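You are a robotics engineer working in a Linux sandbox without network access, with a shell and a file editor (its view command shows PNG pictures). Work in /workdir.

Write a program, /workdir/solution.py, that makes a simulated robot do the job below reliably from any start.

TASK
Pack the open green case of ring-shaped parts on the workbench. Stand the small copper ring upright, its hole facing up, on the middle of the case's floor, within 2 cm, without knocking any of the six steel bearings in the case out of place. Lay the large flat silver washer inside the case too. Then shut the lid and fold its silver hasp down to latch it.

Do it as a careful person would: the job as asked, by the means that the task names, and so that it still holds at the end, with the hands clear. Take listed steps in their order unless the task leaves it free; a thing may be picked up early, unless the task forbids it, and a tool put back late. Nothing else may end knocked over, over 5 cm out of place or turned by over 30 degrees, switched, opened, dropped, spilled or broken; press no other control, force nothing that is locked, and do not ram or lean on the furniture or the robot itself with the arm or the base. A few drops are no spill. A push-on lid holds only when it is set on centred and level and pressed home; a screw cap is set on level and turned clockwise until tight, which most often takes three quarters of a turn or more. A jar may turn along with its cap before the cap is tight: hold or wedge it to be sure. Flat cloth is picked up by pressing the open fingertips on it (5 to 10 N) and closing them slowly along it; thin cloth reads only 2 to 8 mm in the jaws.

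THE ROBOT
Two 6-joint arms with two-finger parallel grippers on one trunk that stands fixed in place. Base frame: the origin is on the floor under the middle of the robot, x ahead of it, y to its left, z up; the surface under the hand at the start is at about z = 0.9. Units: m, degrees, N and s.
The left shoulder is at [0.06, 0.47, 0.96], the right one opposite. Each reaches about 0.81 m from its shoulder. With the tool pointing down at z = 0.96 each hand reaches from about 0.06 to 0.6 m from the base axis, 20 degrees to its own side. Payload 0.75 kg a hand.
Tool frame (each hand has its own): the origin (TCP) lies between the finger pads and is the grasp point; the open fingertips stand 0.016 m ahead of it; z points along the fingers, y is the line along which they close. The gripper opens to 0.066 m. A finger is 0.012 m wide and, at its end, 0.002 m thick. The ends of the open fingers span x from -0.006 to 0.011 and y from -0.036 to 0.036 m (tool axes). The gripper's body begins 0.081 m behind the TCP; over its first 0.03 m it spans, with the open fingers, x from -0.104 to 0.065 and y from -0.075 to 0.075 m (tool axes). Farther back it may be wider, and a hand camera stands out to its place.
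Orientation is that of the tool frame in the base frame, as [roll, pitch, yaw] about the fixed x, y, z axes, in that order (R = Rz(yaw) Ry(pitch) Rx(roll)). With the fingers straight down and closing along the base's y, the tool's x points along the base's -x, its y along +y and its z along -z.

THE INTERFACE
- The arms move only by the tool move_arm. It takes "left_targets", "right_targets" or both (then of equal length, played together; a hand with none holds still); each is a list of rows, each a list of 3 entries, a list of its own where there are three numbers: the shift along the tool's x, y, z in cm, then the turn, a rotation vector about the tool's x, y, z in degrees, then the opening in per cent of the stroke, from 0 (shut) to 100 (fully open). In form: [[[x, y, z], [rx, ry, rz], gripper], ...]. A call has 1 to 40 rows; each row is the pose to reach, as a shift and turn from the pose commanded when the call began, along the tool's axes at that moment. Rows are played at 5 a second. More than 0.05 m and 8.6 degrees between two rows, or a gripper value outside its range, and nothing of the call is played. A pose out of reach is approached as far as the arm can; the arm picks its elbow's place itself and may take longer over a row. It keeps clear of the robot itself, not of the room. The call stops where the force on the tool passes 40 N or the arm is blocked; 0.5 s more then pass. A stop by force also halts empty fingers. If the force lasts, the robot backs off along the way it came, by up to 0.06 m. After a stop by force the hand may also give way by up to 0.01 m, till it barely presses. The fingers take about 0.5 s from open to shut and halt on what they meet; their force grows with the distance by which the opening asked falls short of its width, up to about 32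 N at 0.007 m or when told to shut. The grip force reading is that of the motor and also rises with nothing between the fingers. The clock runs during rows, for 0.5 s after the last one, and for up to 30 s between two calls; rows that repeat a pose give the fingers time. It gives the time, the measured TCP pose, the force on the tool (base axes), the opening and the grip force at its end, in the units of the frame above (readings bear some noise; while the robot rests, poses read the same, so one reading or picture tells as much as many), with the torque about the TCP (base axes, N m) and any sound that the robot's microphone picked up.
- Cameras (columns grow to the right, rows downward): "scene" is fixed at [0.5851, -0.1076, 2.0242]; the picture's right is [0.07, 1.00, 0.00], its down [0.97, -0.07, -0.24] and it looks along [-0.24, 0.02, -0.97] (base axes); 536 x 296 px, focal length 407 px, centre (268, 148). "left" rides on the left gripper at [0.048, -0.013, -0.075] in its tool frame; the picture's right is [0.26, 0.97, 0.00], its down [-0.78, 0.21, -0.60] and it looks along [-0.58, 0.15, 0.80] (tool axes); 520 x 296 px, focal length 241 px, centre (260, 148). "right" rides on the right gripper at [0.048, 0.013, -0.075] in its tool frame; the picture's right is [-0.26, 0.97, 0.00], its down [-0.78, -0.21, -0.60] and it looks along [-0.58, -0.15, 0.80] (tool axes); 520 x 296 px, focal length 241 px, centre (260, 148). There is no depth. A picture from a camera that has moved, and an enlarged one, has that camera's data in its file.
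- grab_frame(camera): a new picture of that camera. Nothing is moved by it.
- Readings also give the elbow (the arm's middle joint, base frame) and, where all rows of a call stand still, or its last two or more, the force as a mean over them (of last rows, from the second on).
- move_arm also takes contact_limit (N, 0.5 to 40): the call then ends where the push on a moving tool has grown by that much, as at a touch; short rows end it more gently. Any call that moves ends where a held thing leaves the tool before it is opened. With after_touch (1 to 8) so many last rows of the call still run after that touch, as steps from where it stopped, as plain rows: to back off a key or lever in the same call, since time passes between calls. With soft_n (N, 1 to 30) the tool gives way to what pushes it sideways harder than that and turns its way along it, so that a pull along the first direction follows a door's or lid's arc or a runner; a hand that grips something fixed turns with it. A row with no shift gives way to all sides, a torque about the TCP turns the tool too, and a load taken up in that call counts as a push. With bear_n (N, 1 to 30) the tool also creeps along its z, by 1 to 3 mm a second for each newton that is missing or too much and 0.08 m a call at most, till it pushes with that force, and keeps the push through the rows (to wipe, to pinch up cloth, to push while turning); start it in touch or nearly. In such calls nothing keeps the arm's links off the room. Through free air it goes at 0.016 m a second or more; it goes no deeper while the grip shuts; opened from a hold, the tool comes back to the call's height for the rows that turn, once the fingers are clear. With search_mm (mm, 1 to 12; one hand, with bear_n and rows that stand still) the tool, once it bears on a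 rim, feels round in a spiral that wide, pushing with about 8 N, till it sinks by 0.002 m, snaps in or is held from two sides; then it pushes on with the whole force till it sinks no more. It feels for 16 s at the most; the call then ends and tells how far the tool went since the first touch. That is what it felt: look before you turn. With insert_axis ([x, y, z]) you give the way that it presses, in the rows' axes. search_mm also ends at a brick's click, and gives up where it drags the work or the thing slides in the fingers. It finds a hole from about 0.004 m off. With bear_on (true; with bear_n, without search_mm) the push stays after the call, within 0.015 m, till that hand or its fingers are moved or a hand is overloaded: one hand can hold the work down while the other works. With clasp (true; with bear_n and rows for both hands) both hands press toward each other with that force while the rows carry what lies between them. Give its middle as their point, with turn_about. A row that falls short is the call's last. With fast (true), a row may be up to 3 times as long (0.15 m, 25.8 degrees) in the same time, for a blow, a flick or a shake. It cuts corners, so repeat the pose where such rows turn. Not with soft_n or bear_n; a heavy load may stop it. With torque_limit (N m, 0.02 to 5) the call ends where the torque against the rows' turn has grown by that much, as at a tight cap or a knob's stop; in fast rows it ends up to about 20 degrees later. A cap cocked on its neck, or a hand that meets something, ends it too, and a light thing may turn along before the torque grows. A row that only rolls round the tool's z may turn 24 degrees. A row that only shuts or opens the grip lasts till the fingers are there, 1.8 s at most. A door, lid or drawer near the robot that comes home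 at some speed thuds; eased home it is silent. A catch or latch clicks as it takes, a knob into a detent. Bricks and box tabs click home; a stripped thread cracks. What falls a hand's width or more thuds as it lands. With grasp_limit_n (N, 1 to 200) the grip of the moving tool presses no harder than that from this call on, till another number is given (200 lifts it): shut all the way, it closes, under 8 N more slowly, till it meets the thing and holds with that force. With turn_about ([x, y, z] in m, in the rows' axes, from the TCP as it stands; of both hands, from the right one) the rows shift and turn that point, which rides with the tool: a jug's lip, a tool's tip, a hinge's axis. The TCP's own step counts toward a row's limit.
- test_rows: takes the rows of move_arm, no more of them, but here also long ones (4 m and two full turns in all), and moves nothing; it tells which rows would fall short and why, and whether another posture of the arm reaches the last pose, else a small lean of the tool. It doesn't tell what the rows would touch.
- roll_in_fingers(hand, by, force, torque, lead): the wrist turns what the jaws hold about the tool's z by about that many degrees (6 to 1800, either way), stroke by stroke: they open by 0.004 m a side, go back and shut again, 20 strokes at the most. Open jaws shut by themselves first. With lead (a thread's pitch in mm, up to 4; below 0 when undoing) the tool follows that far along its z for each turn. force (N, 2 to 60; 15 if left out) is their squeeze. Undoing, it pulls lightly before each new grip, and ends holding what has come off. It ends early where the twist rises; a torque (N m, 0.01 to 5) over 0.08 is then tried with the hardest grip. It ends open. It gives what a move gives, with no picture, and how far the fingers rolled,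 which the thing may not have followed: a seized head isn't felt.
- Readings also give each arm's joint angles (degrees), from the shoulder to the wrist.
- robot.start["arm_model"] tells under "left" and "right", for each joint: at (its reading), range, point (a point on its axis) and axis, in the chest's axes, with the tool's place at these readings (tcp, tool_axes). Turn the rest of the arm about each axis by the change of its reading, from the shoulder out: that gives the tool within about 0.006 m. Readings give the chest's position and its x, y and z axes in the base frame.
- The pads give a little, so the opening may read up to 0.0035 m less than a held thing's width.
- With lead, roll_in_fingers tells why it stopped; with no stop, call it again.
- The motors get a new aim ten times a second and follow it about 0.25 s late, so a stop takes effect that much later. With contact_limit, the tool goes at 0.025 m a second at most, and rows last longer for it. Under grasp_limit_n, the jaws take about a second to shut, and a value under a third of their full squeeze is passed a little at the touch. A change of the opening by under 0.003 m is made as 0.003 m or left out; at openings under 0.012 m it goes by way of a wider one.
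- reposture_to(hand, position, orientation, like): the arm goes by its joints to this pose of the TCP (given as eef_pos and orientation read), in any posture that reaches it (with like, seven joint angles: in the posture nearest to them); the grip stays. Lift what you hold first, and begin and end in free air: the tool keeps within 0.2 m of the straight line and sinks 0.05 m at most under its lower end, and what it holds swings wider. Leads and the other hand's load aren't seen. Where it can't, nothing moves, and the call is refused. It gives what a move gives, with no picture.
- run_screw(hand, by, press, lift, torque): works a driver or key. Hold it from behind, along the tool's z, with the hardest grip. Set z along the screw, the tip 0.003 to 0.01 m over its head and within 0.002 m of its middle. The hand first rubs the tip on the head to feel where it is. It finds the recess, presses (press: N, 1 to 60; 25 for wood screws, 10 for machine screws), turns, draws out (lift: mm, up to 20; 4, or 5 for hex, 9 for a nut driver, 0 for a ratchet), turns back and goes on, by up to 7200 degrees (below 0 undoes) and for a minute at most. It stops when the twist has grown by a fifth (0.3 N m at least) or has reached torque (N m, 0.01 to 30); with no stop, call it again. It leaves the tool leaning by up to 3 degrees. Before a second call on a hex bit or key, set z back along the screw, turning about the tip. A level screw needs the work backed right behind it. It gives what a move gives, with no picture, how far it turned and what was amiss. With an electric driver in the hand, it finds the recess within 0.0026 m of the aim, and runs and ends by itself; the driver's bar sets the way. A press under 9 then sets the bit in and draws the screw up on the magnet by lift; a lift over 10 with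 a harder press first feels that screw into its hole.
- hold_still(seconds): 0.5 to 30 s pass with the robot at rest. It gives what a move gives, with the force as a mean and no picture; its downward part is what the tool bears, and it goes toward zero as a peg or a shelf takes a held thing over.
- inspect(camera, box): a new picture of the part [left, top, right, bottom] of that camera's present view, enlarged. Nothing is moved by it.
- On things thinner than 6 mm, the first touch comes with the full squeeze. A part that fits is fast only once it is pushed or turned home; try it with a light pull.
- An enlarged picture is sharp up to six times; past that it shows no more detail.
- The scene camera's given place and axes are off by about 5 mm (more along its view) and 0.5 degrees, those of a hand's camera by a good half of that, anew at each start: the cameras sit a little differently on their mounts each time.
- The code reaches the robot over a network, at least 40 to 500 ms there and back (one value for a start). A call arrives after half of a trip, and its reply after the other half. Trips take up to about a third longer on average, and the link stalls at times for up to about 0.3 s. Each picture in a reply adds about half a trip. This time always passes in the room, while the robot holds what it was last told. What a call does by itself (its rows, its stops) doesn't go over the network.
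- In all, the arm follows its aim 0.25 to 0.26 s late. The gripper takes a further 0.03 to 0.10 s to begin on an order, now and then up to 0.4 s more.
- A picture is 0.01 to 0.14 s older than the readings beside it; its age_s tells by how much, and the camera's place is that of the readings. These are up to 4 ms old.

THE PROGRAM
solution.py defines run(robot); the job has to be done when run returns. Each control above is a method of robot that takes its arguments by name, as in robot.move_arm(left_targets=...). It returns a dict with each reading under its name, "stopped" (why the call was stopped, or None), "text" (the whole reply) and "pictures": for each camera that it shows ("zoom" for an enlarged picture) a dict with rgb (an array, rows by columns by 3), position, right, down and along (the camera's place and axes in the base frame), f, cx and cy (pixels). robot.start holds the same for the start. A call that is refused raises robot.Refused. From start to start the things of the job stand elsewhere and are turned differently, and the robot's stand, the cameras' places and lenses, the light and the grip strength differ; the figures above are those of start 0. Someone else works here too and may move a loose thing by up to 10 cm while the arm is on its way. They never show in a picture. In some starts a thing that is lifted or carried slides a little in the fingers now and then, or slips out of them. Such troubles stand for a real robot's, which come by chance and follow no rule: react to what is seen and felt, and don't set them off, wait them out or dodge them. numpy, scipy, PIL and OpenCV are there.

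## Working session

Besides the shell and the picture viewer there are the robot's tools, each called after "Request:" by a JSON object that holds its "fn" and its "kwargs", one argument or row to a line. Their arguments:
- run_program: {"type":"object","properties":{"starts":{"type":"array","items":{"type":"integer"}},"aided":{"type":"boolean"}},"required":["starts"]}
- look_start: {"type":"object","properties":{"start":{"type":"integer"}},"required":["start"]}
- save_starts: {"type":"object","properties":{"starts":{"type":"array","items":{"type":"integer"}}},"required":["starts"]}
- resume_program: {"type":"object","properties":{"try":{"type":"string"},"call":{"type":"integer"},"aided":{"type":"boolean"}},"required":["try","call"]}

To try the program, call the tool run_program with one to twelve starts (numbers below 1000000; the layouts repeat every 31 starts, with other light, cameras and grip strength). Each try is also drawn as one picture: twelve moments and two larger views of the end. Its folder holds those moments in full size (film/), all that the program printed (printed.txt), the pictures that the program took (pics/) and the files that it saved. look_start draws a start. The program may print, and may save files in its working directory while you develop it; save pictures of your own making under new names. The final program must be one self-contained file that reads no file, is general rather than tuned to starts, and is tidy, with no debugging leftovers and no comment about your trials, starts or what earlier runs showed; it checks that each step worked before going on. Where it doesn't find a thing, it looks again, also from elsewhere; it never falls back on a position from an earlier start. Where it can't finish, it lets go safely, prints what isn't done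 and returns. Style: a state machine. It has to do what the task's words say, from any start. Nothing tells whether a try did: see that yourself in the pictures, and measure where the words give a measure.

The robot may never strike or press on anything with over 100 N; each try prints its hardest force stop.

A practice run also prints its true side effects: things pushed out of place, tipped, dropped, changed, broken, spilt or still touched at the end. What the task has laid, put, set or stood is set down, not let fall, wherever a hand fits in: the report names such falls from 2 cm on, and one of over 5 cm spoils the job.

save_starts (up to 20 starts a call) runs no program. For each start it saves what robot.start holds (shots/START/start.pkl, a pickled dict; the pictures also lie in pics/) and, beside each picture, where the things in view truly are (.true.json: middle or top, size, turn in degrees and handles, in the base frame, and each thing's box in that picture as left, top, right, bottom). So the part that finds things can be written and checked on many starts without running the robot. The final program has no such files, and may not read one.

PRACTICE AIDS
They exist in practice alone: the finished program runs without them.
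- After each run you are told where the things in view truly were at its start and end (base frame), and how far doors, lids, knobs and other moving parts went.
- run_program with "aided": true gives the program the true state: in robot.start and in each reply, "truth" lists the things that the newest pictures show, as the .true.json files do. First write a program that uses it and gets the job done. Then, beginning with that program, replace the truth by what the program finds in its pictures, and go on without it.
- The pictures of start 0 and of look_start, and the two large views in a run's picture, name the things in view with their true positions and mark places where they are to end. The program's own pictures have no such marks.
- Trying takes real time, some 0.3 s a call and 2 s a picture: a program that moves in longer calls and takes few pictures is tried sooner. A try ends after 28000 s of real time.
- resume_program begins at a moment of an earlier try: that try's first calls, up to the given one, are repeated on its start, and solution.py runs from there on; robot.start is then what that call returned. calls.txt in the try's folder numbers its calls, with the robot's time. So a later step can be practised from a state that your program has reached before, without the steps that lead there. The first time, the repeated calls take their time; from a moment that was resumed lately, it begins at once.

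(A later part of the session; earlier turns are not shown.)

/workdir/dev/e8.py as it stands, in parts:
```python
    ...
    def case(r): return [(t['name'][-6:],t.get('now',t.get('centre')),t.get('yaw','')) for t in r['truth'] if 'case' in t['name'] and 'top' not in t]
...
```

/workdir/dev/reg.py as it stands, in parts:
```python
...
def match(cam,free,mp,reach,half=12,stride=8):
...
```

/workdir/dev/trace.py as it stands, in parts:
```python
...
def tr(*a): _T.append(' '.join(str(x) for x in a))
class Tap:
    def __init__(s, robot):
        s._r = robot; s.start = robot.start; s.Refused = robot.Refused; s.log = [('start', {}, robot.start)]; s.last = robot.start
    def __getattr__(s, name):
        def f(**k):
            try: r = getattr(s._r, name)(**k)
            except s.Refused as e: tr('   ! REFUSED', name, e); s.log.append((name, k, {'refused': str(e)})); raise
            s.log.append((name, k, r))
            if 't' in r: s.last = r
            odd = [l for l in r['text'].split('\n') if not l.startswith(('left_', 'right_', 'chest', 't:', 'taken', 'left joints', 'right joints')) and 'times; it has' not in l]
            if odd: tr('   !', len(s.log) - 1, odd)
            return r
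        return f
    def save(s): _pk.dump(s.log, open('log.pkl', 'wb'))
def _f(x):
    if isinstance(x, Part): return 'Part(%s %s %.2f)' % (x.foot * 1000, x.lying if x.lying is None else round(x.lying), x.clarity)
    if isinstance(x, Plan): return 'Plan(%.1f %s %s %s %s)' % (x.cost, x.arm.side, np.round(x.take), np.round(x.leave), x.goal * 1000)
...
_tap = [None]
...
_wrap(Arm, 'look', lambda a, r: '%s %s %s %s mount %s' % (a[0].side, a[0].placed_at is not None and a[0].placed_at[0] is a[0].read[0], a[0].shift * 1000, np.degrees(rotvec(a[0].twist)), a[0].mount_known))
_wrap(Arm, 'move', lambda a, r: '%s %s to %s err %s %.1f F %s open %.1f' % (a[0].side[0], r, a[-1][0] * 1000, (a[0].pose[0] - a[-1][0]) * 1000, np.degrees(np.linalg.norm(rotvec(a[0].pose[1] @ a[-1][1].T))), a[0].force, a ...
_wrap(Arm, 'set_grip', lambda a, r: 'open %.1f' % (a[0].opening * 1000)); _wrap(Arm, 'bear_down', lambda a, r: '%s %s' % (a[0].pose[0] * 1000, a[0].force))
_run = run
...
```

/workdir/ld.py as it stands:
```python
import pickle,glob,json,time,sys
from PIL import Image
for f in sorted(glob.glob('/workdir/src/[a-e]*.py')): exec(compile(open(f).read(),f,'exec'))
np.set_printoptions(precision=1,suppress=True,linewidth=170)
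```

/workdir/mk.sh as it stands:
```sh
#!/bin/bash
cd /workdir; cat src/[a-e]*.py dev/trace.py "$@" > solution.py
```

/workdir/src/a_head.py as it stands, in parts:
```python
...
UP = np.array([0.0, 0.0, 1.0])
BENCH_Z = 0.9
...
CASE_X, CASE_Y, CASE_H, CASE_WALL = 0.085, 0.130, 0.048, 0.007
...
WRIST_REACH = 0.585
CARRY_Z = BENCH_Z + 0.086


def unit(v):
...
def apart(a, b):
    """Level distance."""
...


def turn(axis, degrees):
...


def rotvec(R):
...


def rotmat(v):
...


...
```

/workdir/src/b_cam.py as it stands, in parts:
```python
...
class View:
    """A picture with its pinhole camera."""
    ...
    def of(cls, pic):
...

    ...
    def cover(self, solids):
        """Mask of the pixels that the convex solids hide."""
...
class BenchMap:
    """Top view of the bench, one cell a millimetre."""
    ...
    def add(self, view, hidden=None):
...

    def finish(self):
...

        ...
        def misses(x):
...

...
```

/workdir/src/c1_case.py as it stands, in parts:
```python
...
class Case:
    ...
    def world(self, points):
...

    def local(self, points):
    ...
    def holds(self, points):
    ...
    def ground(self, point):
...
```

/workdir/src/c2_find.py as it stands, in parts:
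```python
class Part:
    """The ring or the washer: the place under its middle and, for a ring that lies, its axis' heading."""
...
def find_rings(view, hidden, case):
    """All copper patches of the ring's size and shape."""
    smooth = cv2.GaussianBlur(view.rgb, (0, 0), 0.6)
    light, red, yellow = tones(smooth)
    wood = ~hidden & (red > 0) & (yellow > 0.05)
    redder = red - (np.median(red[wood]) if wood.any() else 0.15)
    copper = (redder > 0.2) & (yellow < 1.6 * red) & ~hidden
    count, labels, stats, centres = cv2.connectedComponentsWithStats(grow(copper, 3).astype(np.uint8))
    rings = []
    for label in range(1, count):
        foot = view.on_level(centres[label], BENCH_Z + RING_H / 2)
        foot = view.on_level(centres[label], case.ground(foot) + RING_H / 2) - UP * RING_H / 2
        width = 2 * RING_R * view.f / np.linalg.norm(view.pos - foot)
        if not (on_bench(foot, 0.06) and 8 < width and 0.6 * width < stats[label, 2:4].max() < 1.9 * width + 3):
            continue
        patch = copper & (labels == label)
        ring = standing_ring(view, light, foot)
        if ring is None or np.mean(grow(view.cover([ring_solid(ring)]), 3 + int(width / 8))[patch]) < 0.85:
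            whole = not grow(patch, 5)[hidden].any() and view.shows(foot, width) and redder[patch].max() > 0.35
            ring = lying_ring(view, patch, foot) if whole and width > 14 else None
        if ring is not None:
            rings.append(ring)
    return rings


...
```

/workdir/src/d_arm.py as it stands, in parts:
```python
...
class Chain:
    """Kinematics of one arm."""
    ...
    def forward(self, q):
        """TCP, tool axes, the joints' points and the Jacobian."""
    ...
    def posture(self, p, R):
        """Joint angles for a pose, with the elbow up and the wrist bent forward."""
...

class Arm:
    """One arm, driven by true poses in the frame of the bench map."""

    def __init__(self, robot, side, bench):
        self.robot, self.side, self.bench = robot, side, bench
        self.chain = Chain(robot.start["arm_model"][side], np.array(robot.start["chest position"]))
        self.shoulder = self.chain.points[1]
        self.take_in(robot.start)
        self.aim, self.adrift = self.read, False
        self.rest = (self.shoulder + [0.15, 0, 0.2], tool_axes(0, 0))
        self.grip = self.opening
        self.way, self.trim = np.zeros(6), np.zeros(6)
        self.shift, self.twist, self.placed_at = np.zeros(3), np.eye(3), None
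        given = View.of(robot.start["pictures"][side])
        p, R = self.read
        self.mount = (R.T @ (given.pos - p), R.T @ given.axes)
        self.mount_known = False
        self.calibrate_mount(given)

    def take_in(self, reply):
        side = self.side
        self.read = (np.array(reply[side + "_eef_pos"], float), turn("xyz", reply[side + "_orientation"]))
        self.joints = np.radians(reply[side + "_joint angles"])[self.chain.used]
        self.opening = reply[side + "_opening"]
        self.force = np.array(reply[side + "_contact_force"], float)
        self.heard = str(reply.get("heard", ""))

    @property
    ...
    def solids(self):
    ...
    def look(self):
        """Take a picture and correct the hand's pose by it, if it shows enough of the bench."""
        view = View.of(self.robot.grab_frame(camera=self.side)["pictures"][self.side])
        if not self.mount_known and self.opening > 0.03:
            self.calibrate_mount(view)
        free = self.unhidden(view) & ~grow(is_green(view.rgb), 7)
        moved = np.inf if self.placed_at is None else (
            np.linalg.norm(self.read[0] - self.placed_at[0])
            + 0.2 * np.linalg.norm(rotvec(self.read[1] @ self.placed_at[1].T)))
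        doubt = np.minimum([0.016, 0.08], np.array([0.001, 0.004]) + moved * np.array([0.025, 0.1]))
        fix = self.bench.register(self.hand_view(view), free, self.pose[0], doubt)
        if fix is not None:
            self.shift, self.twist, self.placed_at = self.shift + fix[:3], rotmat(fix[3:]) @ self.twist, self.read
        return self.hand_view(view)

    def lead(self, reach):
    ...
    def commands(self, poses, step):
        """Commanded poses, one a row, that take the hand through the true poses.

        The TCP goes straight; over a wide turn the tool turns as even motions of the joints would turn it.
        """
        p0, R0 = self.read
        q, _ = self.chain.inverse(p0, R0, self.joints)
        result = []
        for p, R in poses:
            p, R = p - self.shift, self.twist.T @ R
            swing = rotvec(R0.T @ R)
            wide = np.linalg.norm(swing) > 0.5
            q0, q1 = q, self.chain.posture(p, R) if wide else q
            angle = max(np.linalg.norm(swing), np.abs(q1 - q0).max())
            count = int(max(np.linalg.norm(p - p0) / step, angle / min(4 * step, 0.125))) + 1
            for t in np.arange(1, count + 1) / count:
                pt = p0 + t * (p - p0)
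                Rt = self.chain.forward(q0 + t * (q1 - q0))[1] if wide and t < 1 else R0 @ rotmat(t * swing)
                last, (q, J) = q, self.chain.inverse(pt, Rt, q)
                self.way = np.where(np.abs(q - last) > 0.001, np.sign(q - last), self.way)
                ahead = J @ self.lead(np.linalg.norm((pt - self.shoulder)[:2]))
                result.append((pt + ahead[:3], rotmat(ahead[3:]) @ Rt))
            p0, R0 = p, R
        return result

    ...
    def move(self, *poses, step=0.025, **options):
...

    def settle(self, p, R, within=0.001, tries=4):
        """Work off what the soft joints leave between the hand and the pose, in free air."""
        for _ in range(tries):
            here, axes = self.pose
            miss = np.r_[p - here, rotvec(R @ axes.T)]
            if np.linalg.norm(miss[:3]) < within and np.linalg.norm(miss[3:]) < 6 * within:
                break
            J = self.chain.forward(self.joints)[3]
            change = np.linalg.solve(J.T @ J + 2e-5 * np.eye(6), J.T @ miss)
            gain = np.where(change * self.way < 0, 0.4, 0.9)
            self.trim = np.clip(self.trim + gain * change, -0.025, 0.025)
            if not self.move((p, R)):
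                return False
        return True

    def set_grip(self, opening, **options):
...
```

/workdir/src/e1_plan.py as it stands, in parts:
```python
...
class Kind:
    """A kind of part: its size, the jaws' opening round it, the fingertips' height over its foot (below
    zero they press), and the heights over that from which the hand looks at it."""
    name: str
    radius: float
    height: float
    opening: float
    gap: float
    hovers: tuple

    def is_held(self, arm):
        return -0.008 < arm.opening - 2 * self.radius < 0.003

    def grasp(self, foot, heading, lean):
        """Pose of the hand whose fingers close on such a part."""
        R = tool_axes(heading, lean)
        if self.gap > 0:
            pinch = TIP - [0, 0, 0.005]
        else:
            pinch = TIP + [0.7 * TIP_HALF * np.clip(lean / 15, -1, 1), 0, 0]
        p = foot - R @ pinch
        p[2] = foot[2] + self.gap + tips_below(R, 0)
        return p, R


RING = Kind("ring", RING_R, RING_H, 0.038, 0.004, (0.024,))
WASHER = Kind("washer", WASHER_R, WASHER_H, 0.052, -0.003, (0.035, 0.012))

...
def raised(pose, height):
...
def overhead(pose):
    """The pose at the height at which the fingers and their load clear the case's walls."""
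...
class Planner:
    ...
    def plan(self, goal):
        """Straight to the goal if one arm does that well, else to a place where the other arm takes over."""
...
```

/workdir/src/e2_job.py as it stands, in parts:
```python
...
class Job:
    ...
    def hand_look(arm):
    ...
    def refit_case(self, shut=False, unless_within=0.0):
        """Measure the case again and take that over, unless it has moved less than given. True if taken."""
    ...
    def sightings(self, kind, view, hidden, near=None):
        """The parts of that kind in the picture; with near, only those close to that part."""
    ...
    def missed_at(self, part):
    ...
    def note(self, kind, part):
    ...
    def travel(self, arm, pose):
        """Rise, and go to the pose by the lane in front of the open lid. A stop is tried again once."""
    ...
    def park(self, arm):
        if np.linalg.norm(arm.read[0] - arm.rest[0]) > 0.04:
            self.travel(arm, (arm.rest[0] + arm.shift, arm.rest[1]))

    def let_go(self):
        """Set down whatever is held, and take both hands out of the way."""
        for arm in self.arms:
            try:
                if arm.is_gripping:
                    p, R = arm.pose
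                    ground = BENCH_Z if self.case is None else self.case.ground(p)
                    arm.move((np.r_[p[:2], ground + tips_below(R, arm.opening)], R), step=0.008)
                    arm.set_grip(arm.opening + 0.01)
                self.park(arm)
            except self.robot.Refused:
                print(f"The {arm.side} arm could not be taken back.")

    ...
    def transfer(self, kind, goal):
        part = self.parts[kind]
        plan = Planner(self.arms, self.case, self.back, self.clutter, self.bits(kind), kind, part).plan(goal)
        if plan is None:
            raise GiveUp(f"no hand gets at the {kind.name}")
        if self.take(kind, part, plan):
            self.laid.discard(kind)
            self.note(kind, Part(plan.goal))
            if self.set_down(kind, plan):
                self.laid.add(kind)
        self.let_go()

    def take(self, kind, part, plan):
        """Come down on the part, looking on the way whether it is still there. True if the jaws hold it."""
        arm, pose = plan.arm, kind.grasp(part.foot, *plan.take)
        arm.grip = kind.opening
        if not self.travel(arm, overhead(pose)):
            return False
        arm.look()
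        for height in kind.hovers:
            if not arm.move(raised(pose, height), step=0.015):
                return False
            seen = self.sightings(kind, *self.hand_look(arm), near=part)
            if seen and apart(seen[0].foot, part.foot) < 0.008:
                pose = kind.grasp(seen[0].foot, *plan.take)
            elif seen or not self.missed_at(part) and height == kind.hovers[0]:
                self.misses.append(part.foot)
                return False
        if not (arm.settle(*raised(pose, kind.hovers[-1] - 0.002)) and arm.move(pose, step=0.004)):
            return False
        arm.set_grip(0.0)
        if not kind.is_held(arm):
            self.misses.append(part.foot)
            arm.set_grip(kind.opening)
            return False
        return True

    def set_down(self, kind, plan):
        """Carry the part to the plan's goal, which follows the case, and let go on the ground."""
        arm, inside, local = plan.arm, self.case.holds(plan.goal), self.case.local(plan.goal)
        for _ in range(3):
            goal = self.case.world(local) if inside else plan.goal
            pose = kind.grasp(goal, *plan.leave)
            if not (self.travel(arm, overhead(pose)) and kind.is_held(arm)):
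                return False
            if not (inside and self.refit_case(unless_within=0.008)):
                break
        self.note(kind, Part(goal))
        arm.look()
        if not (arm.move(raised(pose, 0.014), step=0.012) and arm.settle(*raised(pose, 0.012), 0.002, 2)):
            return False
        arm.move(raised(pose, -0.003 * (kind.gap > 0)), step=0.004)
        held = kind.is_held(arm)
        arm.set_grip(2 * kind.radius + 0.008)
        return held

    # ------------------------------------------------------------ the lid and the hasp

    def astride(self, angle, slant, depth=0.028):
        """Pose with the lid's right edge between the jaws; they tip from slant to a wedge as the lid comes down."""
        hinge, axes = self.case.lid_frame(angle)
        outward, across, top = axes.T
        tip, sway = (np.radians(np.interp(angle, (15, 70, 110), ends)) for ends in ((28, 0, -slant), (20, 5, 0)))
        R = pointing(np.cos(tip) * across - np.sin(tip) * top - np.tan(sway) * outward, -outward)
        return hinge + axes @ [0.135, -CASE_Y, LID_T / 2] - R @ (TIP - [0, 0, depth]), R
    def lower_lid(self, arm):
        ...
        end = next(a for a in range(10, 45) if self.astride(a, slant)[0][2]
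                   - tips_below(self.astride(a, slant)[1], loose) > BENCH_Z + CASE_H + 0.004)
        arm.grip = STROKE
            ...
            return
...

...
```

```bash
cd /workdir && cat > t_off.py <<'E'
exec(open('ld.py').read())
import re
def data(run,side):
    log=pickle.load(open(run+'/log.pkl','rb')); st=log[0][2]
    ch=Chain(st['arm_model'][side],np.array(st['chest position'])); D=[]
    for l in open(run+'/trace.txt'):
        m=re.match(r'(\d+) t\d+ look %s True \[(.*?)\] \[(.*?)\]'%side,l)
        if m:
            i=int(m[1]); 
            while side+'_joint angles' not in log[i][2]: i-=1
            r=log[i][2]; q=np.radians(r[side+'_joint angles'])[ch.used]
            D.append((i,q,np.array(m[2].split(),float)/1000,np.radians(np.array(m[3].split(),float)),np.array(r[side+'_eef_pos']),turn('xyz',r[side+'_orientation'])))
    return ch,D
if __name__=='__main__':
  for run in sys.argv[1:]:
    for side in ('left','right'):
        ch,D=data(run,side); print(run,side)
        for i,q,s,t,p,R in D: print(i,np.degrees(q),s*1000,np.degrees(t),'tool',np.degrees(R.T@t), 'fk',(ch.forward(q)[0]-p)*1000)
E
python t_off.py runs/013_start1 runs/013_start8
```

```text
runs/013_start1 left
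14 [54.9  5.3 92.5 -3.  77.7 28.5] [ -1.5 -27.2   1.9] [-2.3  0.3  2.8] tool [ 1.9 -0.7 -3. ] fk [ 0.1 -0.1  0.2]
84 [  30.8   20.    81.2  -15.9   58.3 -146.5] [ -0.7 -25.1   1.1] [-3.2 -0.2  2.6] tool [-1.8  0.2 -3.7] fk [-0.3 -0.3 -0.2]
86 [  31.4   22.5   83.9  -17.7   54.2 -144.1] [ -0.7 -25.2   0.9] [-3.2 -0.3  2.6] tool [-1.8  0.3 -3.7] fk [0.1 0.1 0.4]
88 [  31.5   23.8   86.4  -18.7   50.6 -142.5] [ -0.9 -25.2   0.6] [-3.1 -0.2  2.7] tool [-1.7  0.2 -3.8] fk [ 0.  -0.1 -0.1]
108 [36.5 11.2 93.5 -4.5 52.9  5.4] [ -0.2 -26.1   2.2] [-2.7  0.   3. ] tool [ 0.9 -1.3 -3.7] fk [ 0.  -0.3 -0.3]
110 [36.2 12.9 98.1 -4.8 46.1  5.5] [  0.  -26.1   2.2] [-2.7  0.   3. ] tool [ 0.9 -1.3 -3.7] fk [ 0.2 -0.3  0.1]
112 [ 36.5  14.6 100.4  -5.4  42.1   6.1] [ -0.1 -26.    2.2] [-2.6  0.   3. ] tool [ 0.8 -1.3 -3.7] fk [ 0.2 -0.2  0.2]
131 [34.6  9.8 95.6 -3.5 50.9  2.9] [ -0.  -26.    2.2] [-2.7 -0.1  2.9] tool [ 0.8 -1.4 -3.6] fk [ 0.3 -0.3 -0.3]
133 [34.8 11.8 99.  -4.3 45.4  3.8] [ -0.2 -25.8   2.3] [-2.8  0.1  2.9] tool [ 1.  -1.3 -3.7] fk [ 0.2  0.1 -0.3]
135 [ 34.8  13.4 101.3  -4.6  41.5   4.2] [ -0.2 -25.8   2.4] [-2.7 -0.   2.9] tool [ 0.9 -1.3 -3.6] fk [0.3 0.1 0.4]
155 [33.5 24.  74.7 22.6 83.5 87.4] [  0.7 -26.    2.7] [-1.3  0.3  3.2] tool [ 1.6  1.3 -2.7] fk [-0.5 -0.3 -0.2]
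157 [33.2 24.9 80.3 24.1 76.7 84.2] [  0.5 -25.9   1.7] [-1.3  0.5  3.4] tool [ 1.6  1.4 -3. ] fk [-0.1 -0.4  0.1]
159 [33.1 26.1 82.8 24.5 73.1 82.5] [  1.3 -26.2   2.6] [-1.3  0.4  3.4] tool [ 1.7  1.3 -3. ] fk [0.6 0.3 0.1]
168 [ 44.   41.5  44.6  18.   78.4 129.3] [  0.2 -25.    5.1] [-2.2  1.   2.9] tool [ 0.4  2.2 -3. ] fk [ 0.1 -0.3 -0.3]
215 [ 71.4  26.9  70.  -13.5  61.6  57.6] [ -3.3 -27.2   4.4] [-2.6  1.8  2.4] tool [ 1.8  0.4 -3.5] fk [-0.2 -0.3 -0.6]
222 [ 71.4  27.5  70.5 -15.3  61.3  58.9] [ -3.2 -26.6   4.3] [-2.6  1.7  2.4] tool [ 1.8  0.4 -3.5] fk [ 0.  -0.   0.4]
runs/013_start1 right
17 [ 37.5 -14.1 114.6  -1.9  74.7  19.6] [  0.6 -23.    1.4] [-1.1 -2.1 -0.8] tool [ 1.8 -1.6  0.7] fk [0.1 0.3 0.3]
22 [ 25.6  15.4  87.3  12.1  55.4 155.1] [ -0.7 -20.1   0.1] [-1.9 -1.4 -0.4] tool [-2.3 -0.4 -0.6] fk [-0.2 -0.  -0.3]
24 [ 25.   16.9  92.5  14.3  47.9 152.6] [ -0.9 -20.3   0.7] [-2.  -1.4 -0.2] tool [-2.3 -0.4 -0.8] fk [0.1 0.2 0.6]
44 [ 24.6  15.4  88.2  13.3  54.2 154.2] [ -0.9 -20.6   0.5] [-1.9 -1.5 -0.4] tool [-2.4 -0.3 -0.6] fk [0.1 0.  0.5]
46 [ 24.5  18.1  92.3  14.8  47.8 151.6] [ -0.9 -20.8   0.5] [-1.9 -1.4 -0.3] tool [-2.2 -0.4 -0.7] fk [ 0.4 -0.3 -0.2]
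75 [ 19.3 -19.1 107.8   2.4  91.6  18.8] [  0.8 -25.6   1.4] [-1.9 -1.5 -1.4] tool [ 1.9 -1.5  1.4] fk [ 0.   0.1 -0. ]
77 [ 22.6 -12.4 103.   -3.1  76.1  21.8] [  0.2 -23.9   3.3] [-1.5 -1.8 -1.2] tool [ 1.8 -1.8  0.7] fk [-0.4 -0.1 -0.1]
79 [42.7  2.4 87.1 -7.6 79.3 42.2] [  0.8 -20.6   3.1] [-0.7 -2.1 -1.2] tool [ 1.  -2.1  0.9] fk [ 0.   0.2 -0. ]
190 [ 19.8 -18.5 107.8   1.6  92.5  18.6] [  0.5 -25.6   1.4] [-1.9 -1.6 -1.4] tool [ 1.9 -1.6  1.4] fk [ 0.2  0.1 -0.2]
192 [ 22.4 -11.7 102.6  -3.1  76.3  21.4] [  0.4 -23.3   3.2] [-1.5 -1.7 -1.2] tool [ 1.8 -1.7  0.8] fk [-0.  -0.   0.2]
194 [42.4  2.7 87.2 -7.3 79.6 41.9] [  0.6 -20.8   2.6] [-0.7 -2.2 -1. ] tool [ 0.9 -2.2  0.8] fk [-0.2 -0.2 -0.5]
runs/013_start8 left
14 [ 40.7 -11.8 112.2  -2.4  74.6  21.5] [-8.3  8.8  4.5] [ 1.1  0.2 -1.7] tool [-0.8  0.5  1.8] fk [-0.3 -0.1  0.6]
54 [ 32.3  -7.8 114.2  -0.3  62.7   4.3] [-8.8  8.2  2.6] [ 1.3  0.3 -1.9] tool [-0.6  0.9  2. ] fk [-0.  -0.3  0.1]
56 [ 32.   -5.7 118.6  -0.2  55.8   4. ] [-9.1  7.7  2.3] [ 1.3  0.3 -2.1] tool [-0.6  0.9  2.2] fk [-0.3  0.2  0.1]
58 [ 31.9  -3.5 121.   -0.2  51.3   3.8] [-9.4  7.   1.8] [ 1.3  0.3 -2.2] tool [-0.6  0.9  2.3] fk [-0.6  0.  -0.3]
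101 [ 67.4   9.6  96.6 -14.6  50.1  62.1] [-8.6  4.2  6.7] [ 0.9 -0.8 -1.5] tool [-0.3 -0.2  1.9] fk [-0.4 -0.2 -0.1]
108 [ 66.6   9.6  97.  -12.9  49.5  60.3] [-8.3  4.8  6.4] [ 0.9 -0.8 -1.5] tool [-0.4 -0.2  1.9] fk [0.2 0.  0.1]
runs/013_start8 right
17 [52.9  2.2 96.7 -3.  76.5 27.6] [-10.2   2.6   2.5] [ 0.2 -0.9 -0.7] tool [ 0.3 -0.9  0.7] fk [ 0.1 -0.1 -0.2]
22 [ 41.5  -6.  118.5 -11.   34.2  18. ] [-10.6   2.8   2.8] [ 0.5 -0.7 -0.3] tool [ 0.1 -0.9  0.3] fk [ 0.1 -0.1 -0.3]
24 [ 41.5  -2.6 122.5 -14.8  26.8  22.1] [-11.3   3.    2.8] [ 0.5 -0.7 -0.3] tool [ 0.1 -0.9  0.3] fk [ 0.   0.2 -0.2]
```

```bash
cd /workdir && cat > t_off2.py <<'E'
from t_off import *
for run in sys.argv[1:]:
    for side in ('left','right'):
        ch,D=data(run,side)
        if len(D)<6: continue
        def res(x):
            out=[]
            for i,q,s,t,p,R in D:
                J=ch.forward(q)[3]; d=J@x[:6]+np.r_[x[6:9]+np.cross([0,0,x[9]],p-[0.45,0,0]),0,0,x[9]]
                out.append(np.r_[(s-d[:3])*1000,np.degrees(t-d[3:])*3])
            return np.array(out)
        f=least_squares(lambda x:np.r_[res(x).ravel(),x[:6]/0.05],np.zeros(10))
        print(run,side,np.degrees(f.x[:6]),f.x[6:9]*1000,np.degrees(f.x[9])); r=res(f.x); r[:,3:]/=3; print(r.std(0)); print(r)
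E
python t_off2.py runs/013_start1 runs/013_start8
```

```text
runs/013_start1 left [ 0.  -0.2 -0.1  1.4 -1.1  2.4] [  0.5 -19.8  -1.3] 0.4401899156469883
[0.4 0.5 1.  0.1 0.1 0.1]
[[ 1.1  0.2  0.9 -0.1 -0.1 -0.1]
 [-0.   0.4 -0.6 -0.2  0.3  0.1]
 [-0.1  0.2 -0.7 -0.2  0.2 -0. ]
 [-0.4  0.2 -0.9 -0.1  0.3  0. ]
 [ 0.3 -0.3 -0.4  0.1 -0.1  0.2]
 [ 0.1 -0.5 -0.4  0.1 -0.1  0. ]
 [-0.1 -0.5 -0.4  0.2 -0.1 -0.1]
 [ 0.3 -0.4 -0.5  0.1 -0.1  0. ]
 [-0.1 -0.3 -0.4  0.   0.1 -0.1]
 [-0.4 -0.5 -0.3  0.1 -0.  -0.2]
 [ 0.3  0.6 -0.2  0.  -0.  -0. ]
 [-0.5  0.7 -1.2 -0.   0.2  0. ]
 [-0.   0.3 -0.2 -0.1  0.1 -0.1]
 [ 0.5  1.   0.8 -0.2  0.   0.1]
 [-0.5 -0.8  2.3 -0.   0.2 -0. ]
 [-0.4 -0.2  2.4 -0.   0.1 -0. ]]
runs/013_start1 right [-0.   0.2 -0.8 -2.6 -0.4  1.7] [-10.2 -16.6  -1.2] 0.5400163085968938
[0.5 0.5 0.4 0.3 0.1 0.1]
[[-1.2 -1.  -0.7  0.2  0.1 -0.1]
 [ 0.3  1.  -0.5 -0.4 -0.   0.1]
 [ 0.4  0.2  0.3 -0.6 -0.1  0. ]
 [ 0.2  0.5  0.1 -0.4 -0.2  0.1]
 [ 0.4 -0.3  0.2 -0.5 -0.1 -0.1]
 [ 0.4 -0.5  0.   0.3  0.1 -0.1]
 [-0.2 -0.2  0.5  0.1 -0.1 -0.1]
 [-0.1  0.3  0.1  0.2  0.2 -0.1]
 [ 0.  -0.5  0.   0.3  0.1 -0.2]
 [-0.   0.5  0.4  0.2  0.  -0.1]
 [-0.3  0.1 -0.4  0.2  0.1  0.1]]
runs/013_start8 left [ 0.1 -0.1 -0.8 -0.9  1.5 -1.3] [-10.7   4.   -0.4] -0.25564936066743965
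[0.5 1.5 1.7 0.2 0.1 0.1]
[[ 0.7  1.1  0.2 -0.   0.4  0. ]
 [ 0.3  1.2 -1.3  0.1  0.4 -0. ]
 [-0.3  1.1 -1.5  0.1  0.4 -0.1]
 [-0.8  0.7 -1.8  0.1  0.4 -0.2]
 [-0.2 -2.3  2.3 -0.4  0.3 -0.1]
 [ 0.2 -1.7  2.1 -0.4  0.2 -0.1]]
```

```bash
cd /workdir && python v.py runs/014_start1 3 0.9 1 3 7 11 13 19
```

```text
(no output)
```

View /workdir/my/a.png

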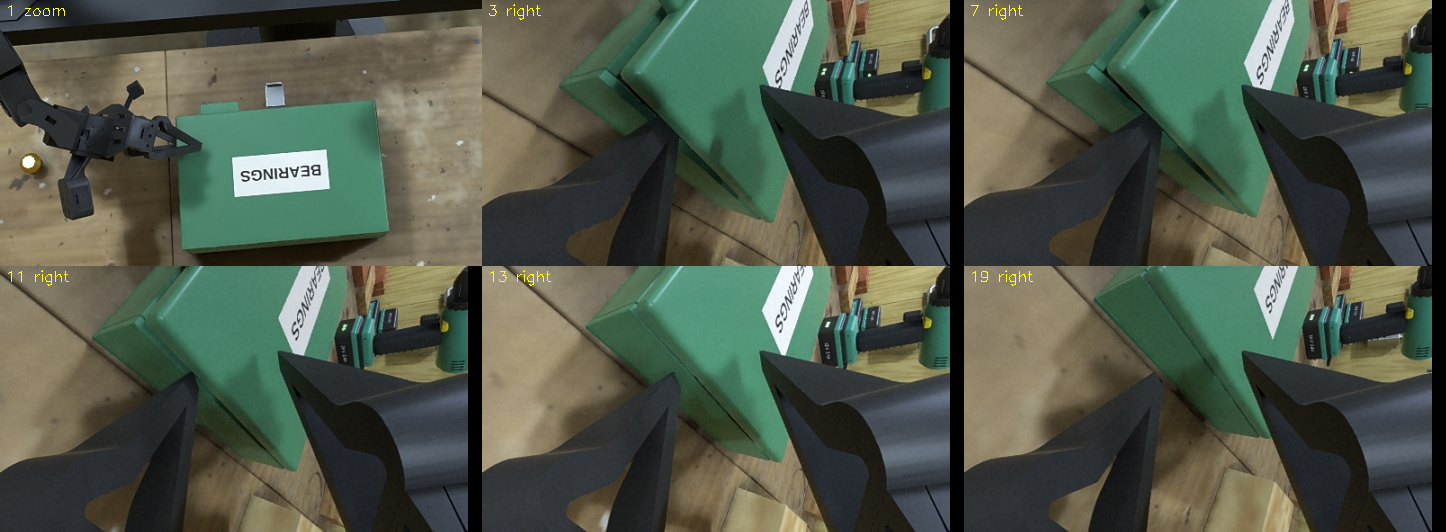

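```bash
cd /workdir && cat > t_off3.py <<'E'
from t_off import *
log=pickle.load(open('runs/013_start1/log.pkl','rb')); log2=pickle.load(open('runs/014_start1/log.pkl','rb'))
class Fake:
    start=log[0][2]
    def grab_frame(s,camera): return s.r
b=BenchMap()
rb=Fake(); A=Arm(rb,'right',b); L=Arm(rb,'left',b); A.take_in(log[2][2]); L.take_in(log[2][2])
for i in range(3,9):
    v=View.of(log[i][2]['pictures']['zoom']); b.add(v,v.cover(A.solids()+L.solids()))
b.finish()
ch,D=data('runs/013_start1','right')
SP=np.r_[np.radians([0.2,0.4,0.7,1.8,1.5,1.8]),.02,.02,.003,.01]; N=np.repeat([0.001,0.004],3)
def eff(q):
    tcp,_,_,J=ch.forward(q); return np.c_[J,np.eye(6,3),np.r_[np.cross(UP,tcp-[0.45,0,0]),UP]]
for n in (1,5,len(D)):
    W=np.diag(SP**-2.); E=np.zeros(10)
    for i,q,s,t,p,R in D[:n]:
        H=eff(q)/N[:,None]; W+=H.T@H; E+=H.T@(np.r_[s,t]/N)
    x=np.linalg.solve(W,E); A.take_in(log2[2][2]); e=eff(A.joints)@x; print(n,np.degrees(x[:6]),'pred',e[:3]*1000,np.degrees(e[3:]))
for i in (3,7,13,19):
    A.take_in(log2[i-1][2]); rb.r=log2[i][2]; A.shift,A.twist=e[:3],rotmat(e[3:]); A.placed_at=None
    A.look(); print(i,np.degrees(A.joints),A.placed_at is not None,A.shift*1000,np.degrees(rotvec(A.twist)))
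E
python t_off3.py
```

```text
1 [-0.  -0.1 -0.1 -2.2 -0.7  1.1] pred [ -5.8 -22.1  -4.1] [-1.8 -0.3 -0. ]
5 [ 0.  -0.2 -0.  -2.8 -0.5  1.3] pred [ -7.  -18.2  -4.9] [-2.  -0.2  0.6]
11 [ 0.   0.2 -0.5 -2.6 -0.5  1.6] pred [ -6.7 -19.1  -4.2] [-1.8 -0.   0.6]
3 [ 22.2   6.6 117.5  78.1  46.4 -11.4] False [ -6.7 -19.1  -4.2] [-1.8 -0.   0.6]
7 [ 20.2   5.9 118.3  77.7  48.3 -12. ] False [ -6.7 -19.1  -4.2] [-1.8 -0.   0.6]
13 [ 16.    4.6 120.2  76.5  51.3 -13.7] False [ -6.7 -19.1  -4.2] [-1.8 -0.   0.6]
19 [ 11.8   3.8 121.4  75.1  54.6 -15.2] True [ -6.2 -23.   -5.3] [-2.2  1.2  0.1]
```

```bash
cd /workdir && python - <<'E'
import re
p='src/d_arm.py'; s=open(p).read()
s=s.replace('''class Arm:
    """One arm, driven by true poses in the frame of the bench map."""
''','''class Offset:
    """Shift and turn from a hand's reading to its true pose on the map.

    It is put down to an offset in each joint and to the map's own shift and turn, fitted to all looks so far.
    """
    SPREAD = np.r_[np.radians([0.2, 0.4, 0.7, 1.8, 1.5, 1.8]), 0.02, 0.02, 0.003, 0.01]
    NOISE = np.repeat([0.001, 0.004], 3)

    def __init__(self, chain):
        self.chain = chain
        self.weight, self.evidence = np.diag(self.SPREAD ** -2.0), np.zeros(10)
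        self.causes, self.unexplained = np.zeros(10), np.zeros(6)

    def effects(self, q):
        tcp, _, _, J = self.chain.forward(q)
        return np.c_[J, np.eye(6, 3), np.r_[np.cross(UP, tcp), UP]]

    def at(self, q):
        offset = self.effects(q) @ self.causes + self.unexplained
        return offset[:3], rotmat(offset[3:])

    def learn(self, q, shift, twist):
        offset, effects = np.r_[shift, rotvec(twist)], self.effects(q)
        self.weight += effects.T / self.NOISE ** 2 @ effects
        self.evidence += effects.T / self.NOISE ** 2 @ offset
        self.causes = np.linalg.solve(self.weight, self.evidence)
        self.unexplained = offset - effects @ self.causes


class Arm:
    """One arm, driven by true poses in the frame of the bench map."""
''')
s=s.replace('''        self.shoulder = self.chain.points[1]
        self.take_in(robot.start)
''','''        self.shoulder, self.offset, self.placed_at = self.chain.points[1], Offset(self.chain), None
        self.take_in(robot.start)
''')
s=s.replace('''        self.shift, self.twist, self.placed_at = np.zeros(3), np.eye(3), None
''','')
s=s.replace('''        self.opening = reply[side + "_opening"]
        self.force = np.array(reply[side + "_contact_force"], float)
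        self.heard = str(reply.get("heard", ""))
''','''        self.shift, self.twist = self.offset.at(self.joints)
        self.opening = reply[side + "_opening"]
''')
s=s.replace('''            self.shift, self.twist, self.placed_at = self.shift + fix[:3], rotmat(fix[3:]) @ self.twist, self.read
''','''            self.shift, self.twist, self.placed_at = self.shift + fix[:3], rotmat(fix[3:]) @ self.twist, self.read
            self.offset.learn(self.joints, self.shift, self.twist)
''')
s=s.replace('''            p, R = p - self.shift, self.twist.T @ R
            swing = rotvec(R0.T @ R)
            wide = np.linalg.norm(swing) > 0.5
            q0, q1 = q, self.chain.posture(p, R) if wide else q
            angle = max(np.linalg.norm(swing), np.abs(q1 - q0).max())
''','''            wide = np.linalg.norm(rotvec(R0.T @ R)) > 0.5
            q0, q1 = q, self.chain.posture(p - self.shift, R)
            shift, twist = self.offset.at(q1)
            p, R = p - shift, twist.T @ R
            swing = rotvec(R0.T @ R)
            angle = max(np.linalg.norm(swing), wide * np.abs(q1 - q0).max())
''')
s=s.replace('''            if np.linalg.norm(miss[:3]) < within and np.linalg.norm(miss[3:]) < 6 * within:''','''            if np.linalg.norm(miss * [1, 1, 0.3, 0.1, 0.1, 0.1]) < within:''')
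s=s.replace('def settle(self, p, R, within=0.001, tries=4):','def settle(self, p, R, within=0.002, tries=3):')
open(p,'w').write(s)

p='src/c2_find.py'; s=open(p).read()
s=s.replace("if wood.any() else 0.15","if wood.mean() > 0.1 else 0.15")
open(p,'w').write(s)

p='src/e1_plan.py'; s=open(p).read()
s=s.replace("0.052, -0.003,","0.052, 0.0,").replace('''(below
    zero they press), and''','''(at
    zero they press), and''')
open(p,'w').write(s)

p='src/e2_job.py'; s=open(p).read()
s=s.replace('''        if np.linalg.norm(arm.read[0] - arm.rest[0]) > 0.04:
            self.travel(arm, (arm.rest[0] + arm.shift, arm.rest[1]))''','''        if np.linalg.norm(arm.pose[0] - arm.rest[0]) > 0.05:
            self.travel(arm, arm.rest)''')
old=s[s.index("        if self.take(kind, part, plan):"):s.index("    def take(self, kind, part, plan):")]
s=s.replace(old,'''        height = self.take(kind, part, plan)
        if height is not None:
            self.laid.discard(kind)
            self.note(kind, Part(plan.goal))
            if self.set_down(kind, plan, height):
                self.laid.add(kind)
        self.let_go()

''')
old=s[s.index("    def take(self, kind, part, plan):"):s.index("    # ------------------------------------------------------------ the lid and the hasp")]
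s=s.replace(old,'''    def take(self, kind, part, plan):
        """Come down on the part, looking on the way whether it is still there.

        Returns how much higher than planned the jaws hold it, or None if they do not.
        """
        arm, pose = plan.arm, kind.grasp(part.foot, *plan.take)
        arm.grip = kind.opening
        if not self.travel(arm, overhead(pose)):
            return None
        arm.look()
        for height in kind.hovers:
            if not arm.move(raised(pose, height), step=0.015):
                return None
            seen = self.sightings(kind, *self.hand_look(arm), near=part)
            if seen and apart(seen[0].foot, part.foot) < 0.008:
                pose = kind.grasp(seen[0].foot, *plan.take)
            elif seen or not self.missed_at(part) and height == kind.hovers[0]:
                self.misses.append(part.foot)
                return None
        if not (arm.settle(*raised(pose, kind.hovers[-1]))
                and arm.move(raised(pose, 0 if kind.gap else -PRESS), step=0.004)):
            return None
        arm.set_grip(0.0)
        if kind.is_held(arm):
            return arm.pose[0][2] - pose[0][2]
        self.misses.append(part.foot)
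        arm.set_grip(kind.opening)
        return None

    def enter(self, kind, plan):
        """Bring the part to the case's nearer end and in between the rows of bearings. The goal follows the case."""
        arm, goal = plan.arm, self.case.local(plan.goal)
        gate = goal.copy()
        if not self.case.holds(arm.pose[0]):
            gate[1] = np.sign(self.case.local(arm.pose[0])[1]) * CASE_Y
        for _ in range(3):
            if not self.travel(arm, overhead(kind.grasp(self.case.world(gate), *plan.leave))):
                return False
            if not self.refit_case(unless_within=0.008):
                arm.look()
                plan.goal = self.case.world(goal)
                return arm.move(overhead(kind.grasp(plan.goal, *plan.leave)))
        return False

    def set_down(self, kind, plan, height):
        """Carry the part to the plan's goal and let go of it on the ground. True if it was held till then."""
        arm = plan.arm
        if self.case.holds(plan.goal):
            arrived = self.enter(kind, plan)
        else:
            arrived = self.travel(arm, overhead(kind.grasp(plan.goal, *plan.leave)))
        pose = raised(kind.grasp(plan.goal, *plan.leave), height)
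        if not (arrived and kind.is_held(arm) and arm.move(raised(pose, 0.014), step=0.012)
                and arm.settle(*raised(pose, 0.014), 0.003, 2)):
            return False
        arm.move(raised(pose, -PRESS), step=0.004)
        held = kind.is_held(arm)
        arm.set_grip(2 * kind.radius + 0.008)
        return held

''')
s=s.replace("> BENCH_Z + CASE_H + 0.004)","> BENCH_Z + CASE_H + 0.007)")
s=s.replace('''        p, R = arm.pose
        arm.move((p + self.case.axes @ [0, -0.045, 0], R), step=0.005)
''','''        p, R = arm.pose
        arm.move((p + self.case.axes @ [0, -0.05, 0.004], R), step=0.005)
''')
open(p,'w').write(s)
p='src/a_head.py'; s=open(p).read()
s=s.replace("CARRY_Z = BENCH_Z + 0.086\n","CARRY_Z = BENCH_Z + 0.086\nPRESS = 0.006\n")
open(p,'w').write(s)

p='dev/trace.py'; s=open(p).read()
s=s.replace("a[0].force, a[0].opening * 1000))","np.array(_tap[0].last[a[0].side + '_contact_force']), a[0].opening * 1000))").replace("(a[0].pose[0] * 1000, a[0].force))","(a[0].pose[0] * 1000, _tap[0].last[a[0].side + '_contact_force']))")
s=s.replace("            if 't' in r: s.last = r\n","""            if 't' in r: s.last = r
            for t in r.get('truth', []):
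                key = t['name'] + (str(np.round(np.array(t['centre'][:2]) / 0.012).astype(int)) if 'ball' in t['name'] else '')
                if any(w in t['name'] for w in ('ferrule', 'fender', 'case')) and 'centre' in t:
                    v = (np.round(np.array(t['centre']) * 1000).astype(int).tolist(), t.get('now', ''), t.get('tilt', ''))
                    if 'hasp' in key or 'lid' in key: v = round(t.get('now', 0))
                    if s.seen.get(key) != v: s.seen[key] = v; tr('   = truth', len(s.log) - 1, key, v)
""").replace("s.last = robot.start\n","s.last = robot.start; s.seen = {}\n")
open(p,'w').write(s)
E
./mk.sh; python -c "
import pickle; l=pickle.load(open('runs/013_start1/log.pkl','rb')); print([t for t in l[179][2]['truth']])"
```

```text
[{'name': 'copper ferrule', 'centre': [0.451, -0.045, 0.913], 'size': [0.02, 0.02, 0.016], 'yaw': -24.0, 'tilt': 0, 'foot_top_z': [0.905, 0.921]}, {'name': 'bearing case', 'top': [0.45, -0.05, 0.905], 'size': [0.246, 0.156], 'yaw': -90.0}, {'name': 'ball bearing', 'centre': [0.41, -0.05, 0.908], 'size': [0.022, 0.022, 0.007], 'yaw': -87.0, 'tilt': 0, 'foot_top_z': [0.905, 0.912]}, {'name': 'ball bearing', 'centre': [0.485, -0.05, 0.908], 'size': [0.022, 0.022, 0.007], 'yaw': -95.0, 'tilt': 0, 'foot_top_z': [0.905, 0.912]}, {'name': 'fender washer', 'centre': [0.447, -0.002, 0.906], 'size': [0.036, 0.036, 0.002], 'yaw': 67.0, 'tilt': 180, 'foot_top_z': [0.905, 0.907]}, {'name': 'bearing case lid', 'centre': [0.57, -0.051, 1.027], 'handles': [[0.603, -0.123, 1.115]], 'moves': 'turns', 'axis': [0.0, 1.0, 0.0], 'pivot': [0.535, -0.05, 0.948], 'now': 110.0, 'shut_open': [0.0, 110.0]}, {'name': 'bearing case hasp', 'centre': [0.607, -0.05, 1.125], 'handles': [[0.614, -0.05, 1.134]], 'moves': 'turns', 'axis': [0.0, 1.0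, 0.0], 'pivot': [0.602, -0.05, 1.108], 'now': 80.0, 'shut_open': [0.0, 80.0]}, {'name': 'brass knob', 'centre': [0.4, -0.38, 0.913], 'size': [0.028, 0.028, 0.026], 'yaw': 0.0, 'tilt': 0, 'foot_top_z': [0.9, 0.926]}, {'name': 'bar clamp', 'centre': [0.6, 0.659, 0.912], 'size': [0.26, 0.096, 0.024], 'yaw': 0.0, 'tilt': 0, 'foot_top_z': [0.9, 0.924]}, {'name': 'moisture meter', 'centre': [0.569, 0.368, 0.913], 'size': [0.14, 0.055, 0.026], 'yaw': 100.0, 'tilt': 0, 'foot_top_z': [0.9, 0.926]}]
```

```bash
cd /workdir && cat > sm.py <<'E'
import sys,glob,pickle,re,numpy as np
np.set_printoptions(precision=0,suppress=True,linewidth=200)
for run in sorted(sum([glob.glob('runs/%s*'%a) for a in sys.argv[1:]],[])):
    try: log=pickle.load(open(run+'/log.pkl','rb')); T=open(run+'/trace.txt').read()
    except Exception as e: print(run,e); continue
    last={}; B0=None; B=None; cases=[]
    for n,k,r in log:
        tr=r.get('truth',[])
        c=[t for t in tr if t['name']=='bearing case']
        if c: C=np.array((c[0].get('centre') or c[0]['top'])[:2]); yaw=np.radians(c[0]['yaw']+90); cases.append(C)
        elif not cases: continue
        M=np.array([[np.cos(yaw),np.sin(yaw)],[-np.sin(yaw),np.cos(yaw)]])
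        for t in tr:
            if t['name'] in('copper ferrule','fender washer'): last[t['name'][:6]]=(M@(np.array(t['centre'][:2])-C)*1000,round(t['centre'][2]*1000),t['tilt'])
        b=[M@(np.array(t['centre'][:2])-C)*1000 for t in tr if t['name']=='ball bearing']
        if len(b)>=5: B=np.array(b)
    nom=np.array([(x,y) for x in(-40,35) for y in(-80,0,80)])
    s=''
    if cases: s='%s %s bear %.0f case %s'%(last.get('copper'),last.get('fender'),-1 if B is None else np.linalg.norm(B[:,None]-nom,axis=2).min(1).max(),(cases[-1]-cases[0])*1000)
    s=s.replace('array','')
    t=max(r.get('t',0) for n,k,r in log)
    print(run[5:],'t%.0f n%d'%(t,len(log)),'plans',len(re.findall(' plan ',T)),'slip',T.count('left the tool'),'miss',T.count('take None'),'stops',len(re.findall('stopped|out of reach|REFUSED',T))-T.count('left the tool'),'nolook',len(re.findall('look \w+ False',T)),'lid',T.count('shut_lid shut_lid'),'latch',len(re.findall(r' latch \w+\n',T)),s,'|',open(run+'/printed.txt').read().strip().replace('Done: the ring and the washer are in the case, the lid is shut and the hasp is latched.','ok')[-200:])
E
```

```text
(no output)
```

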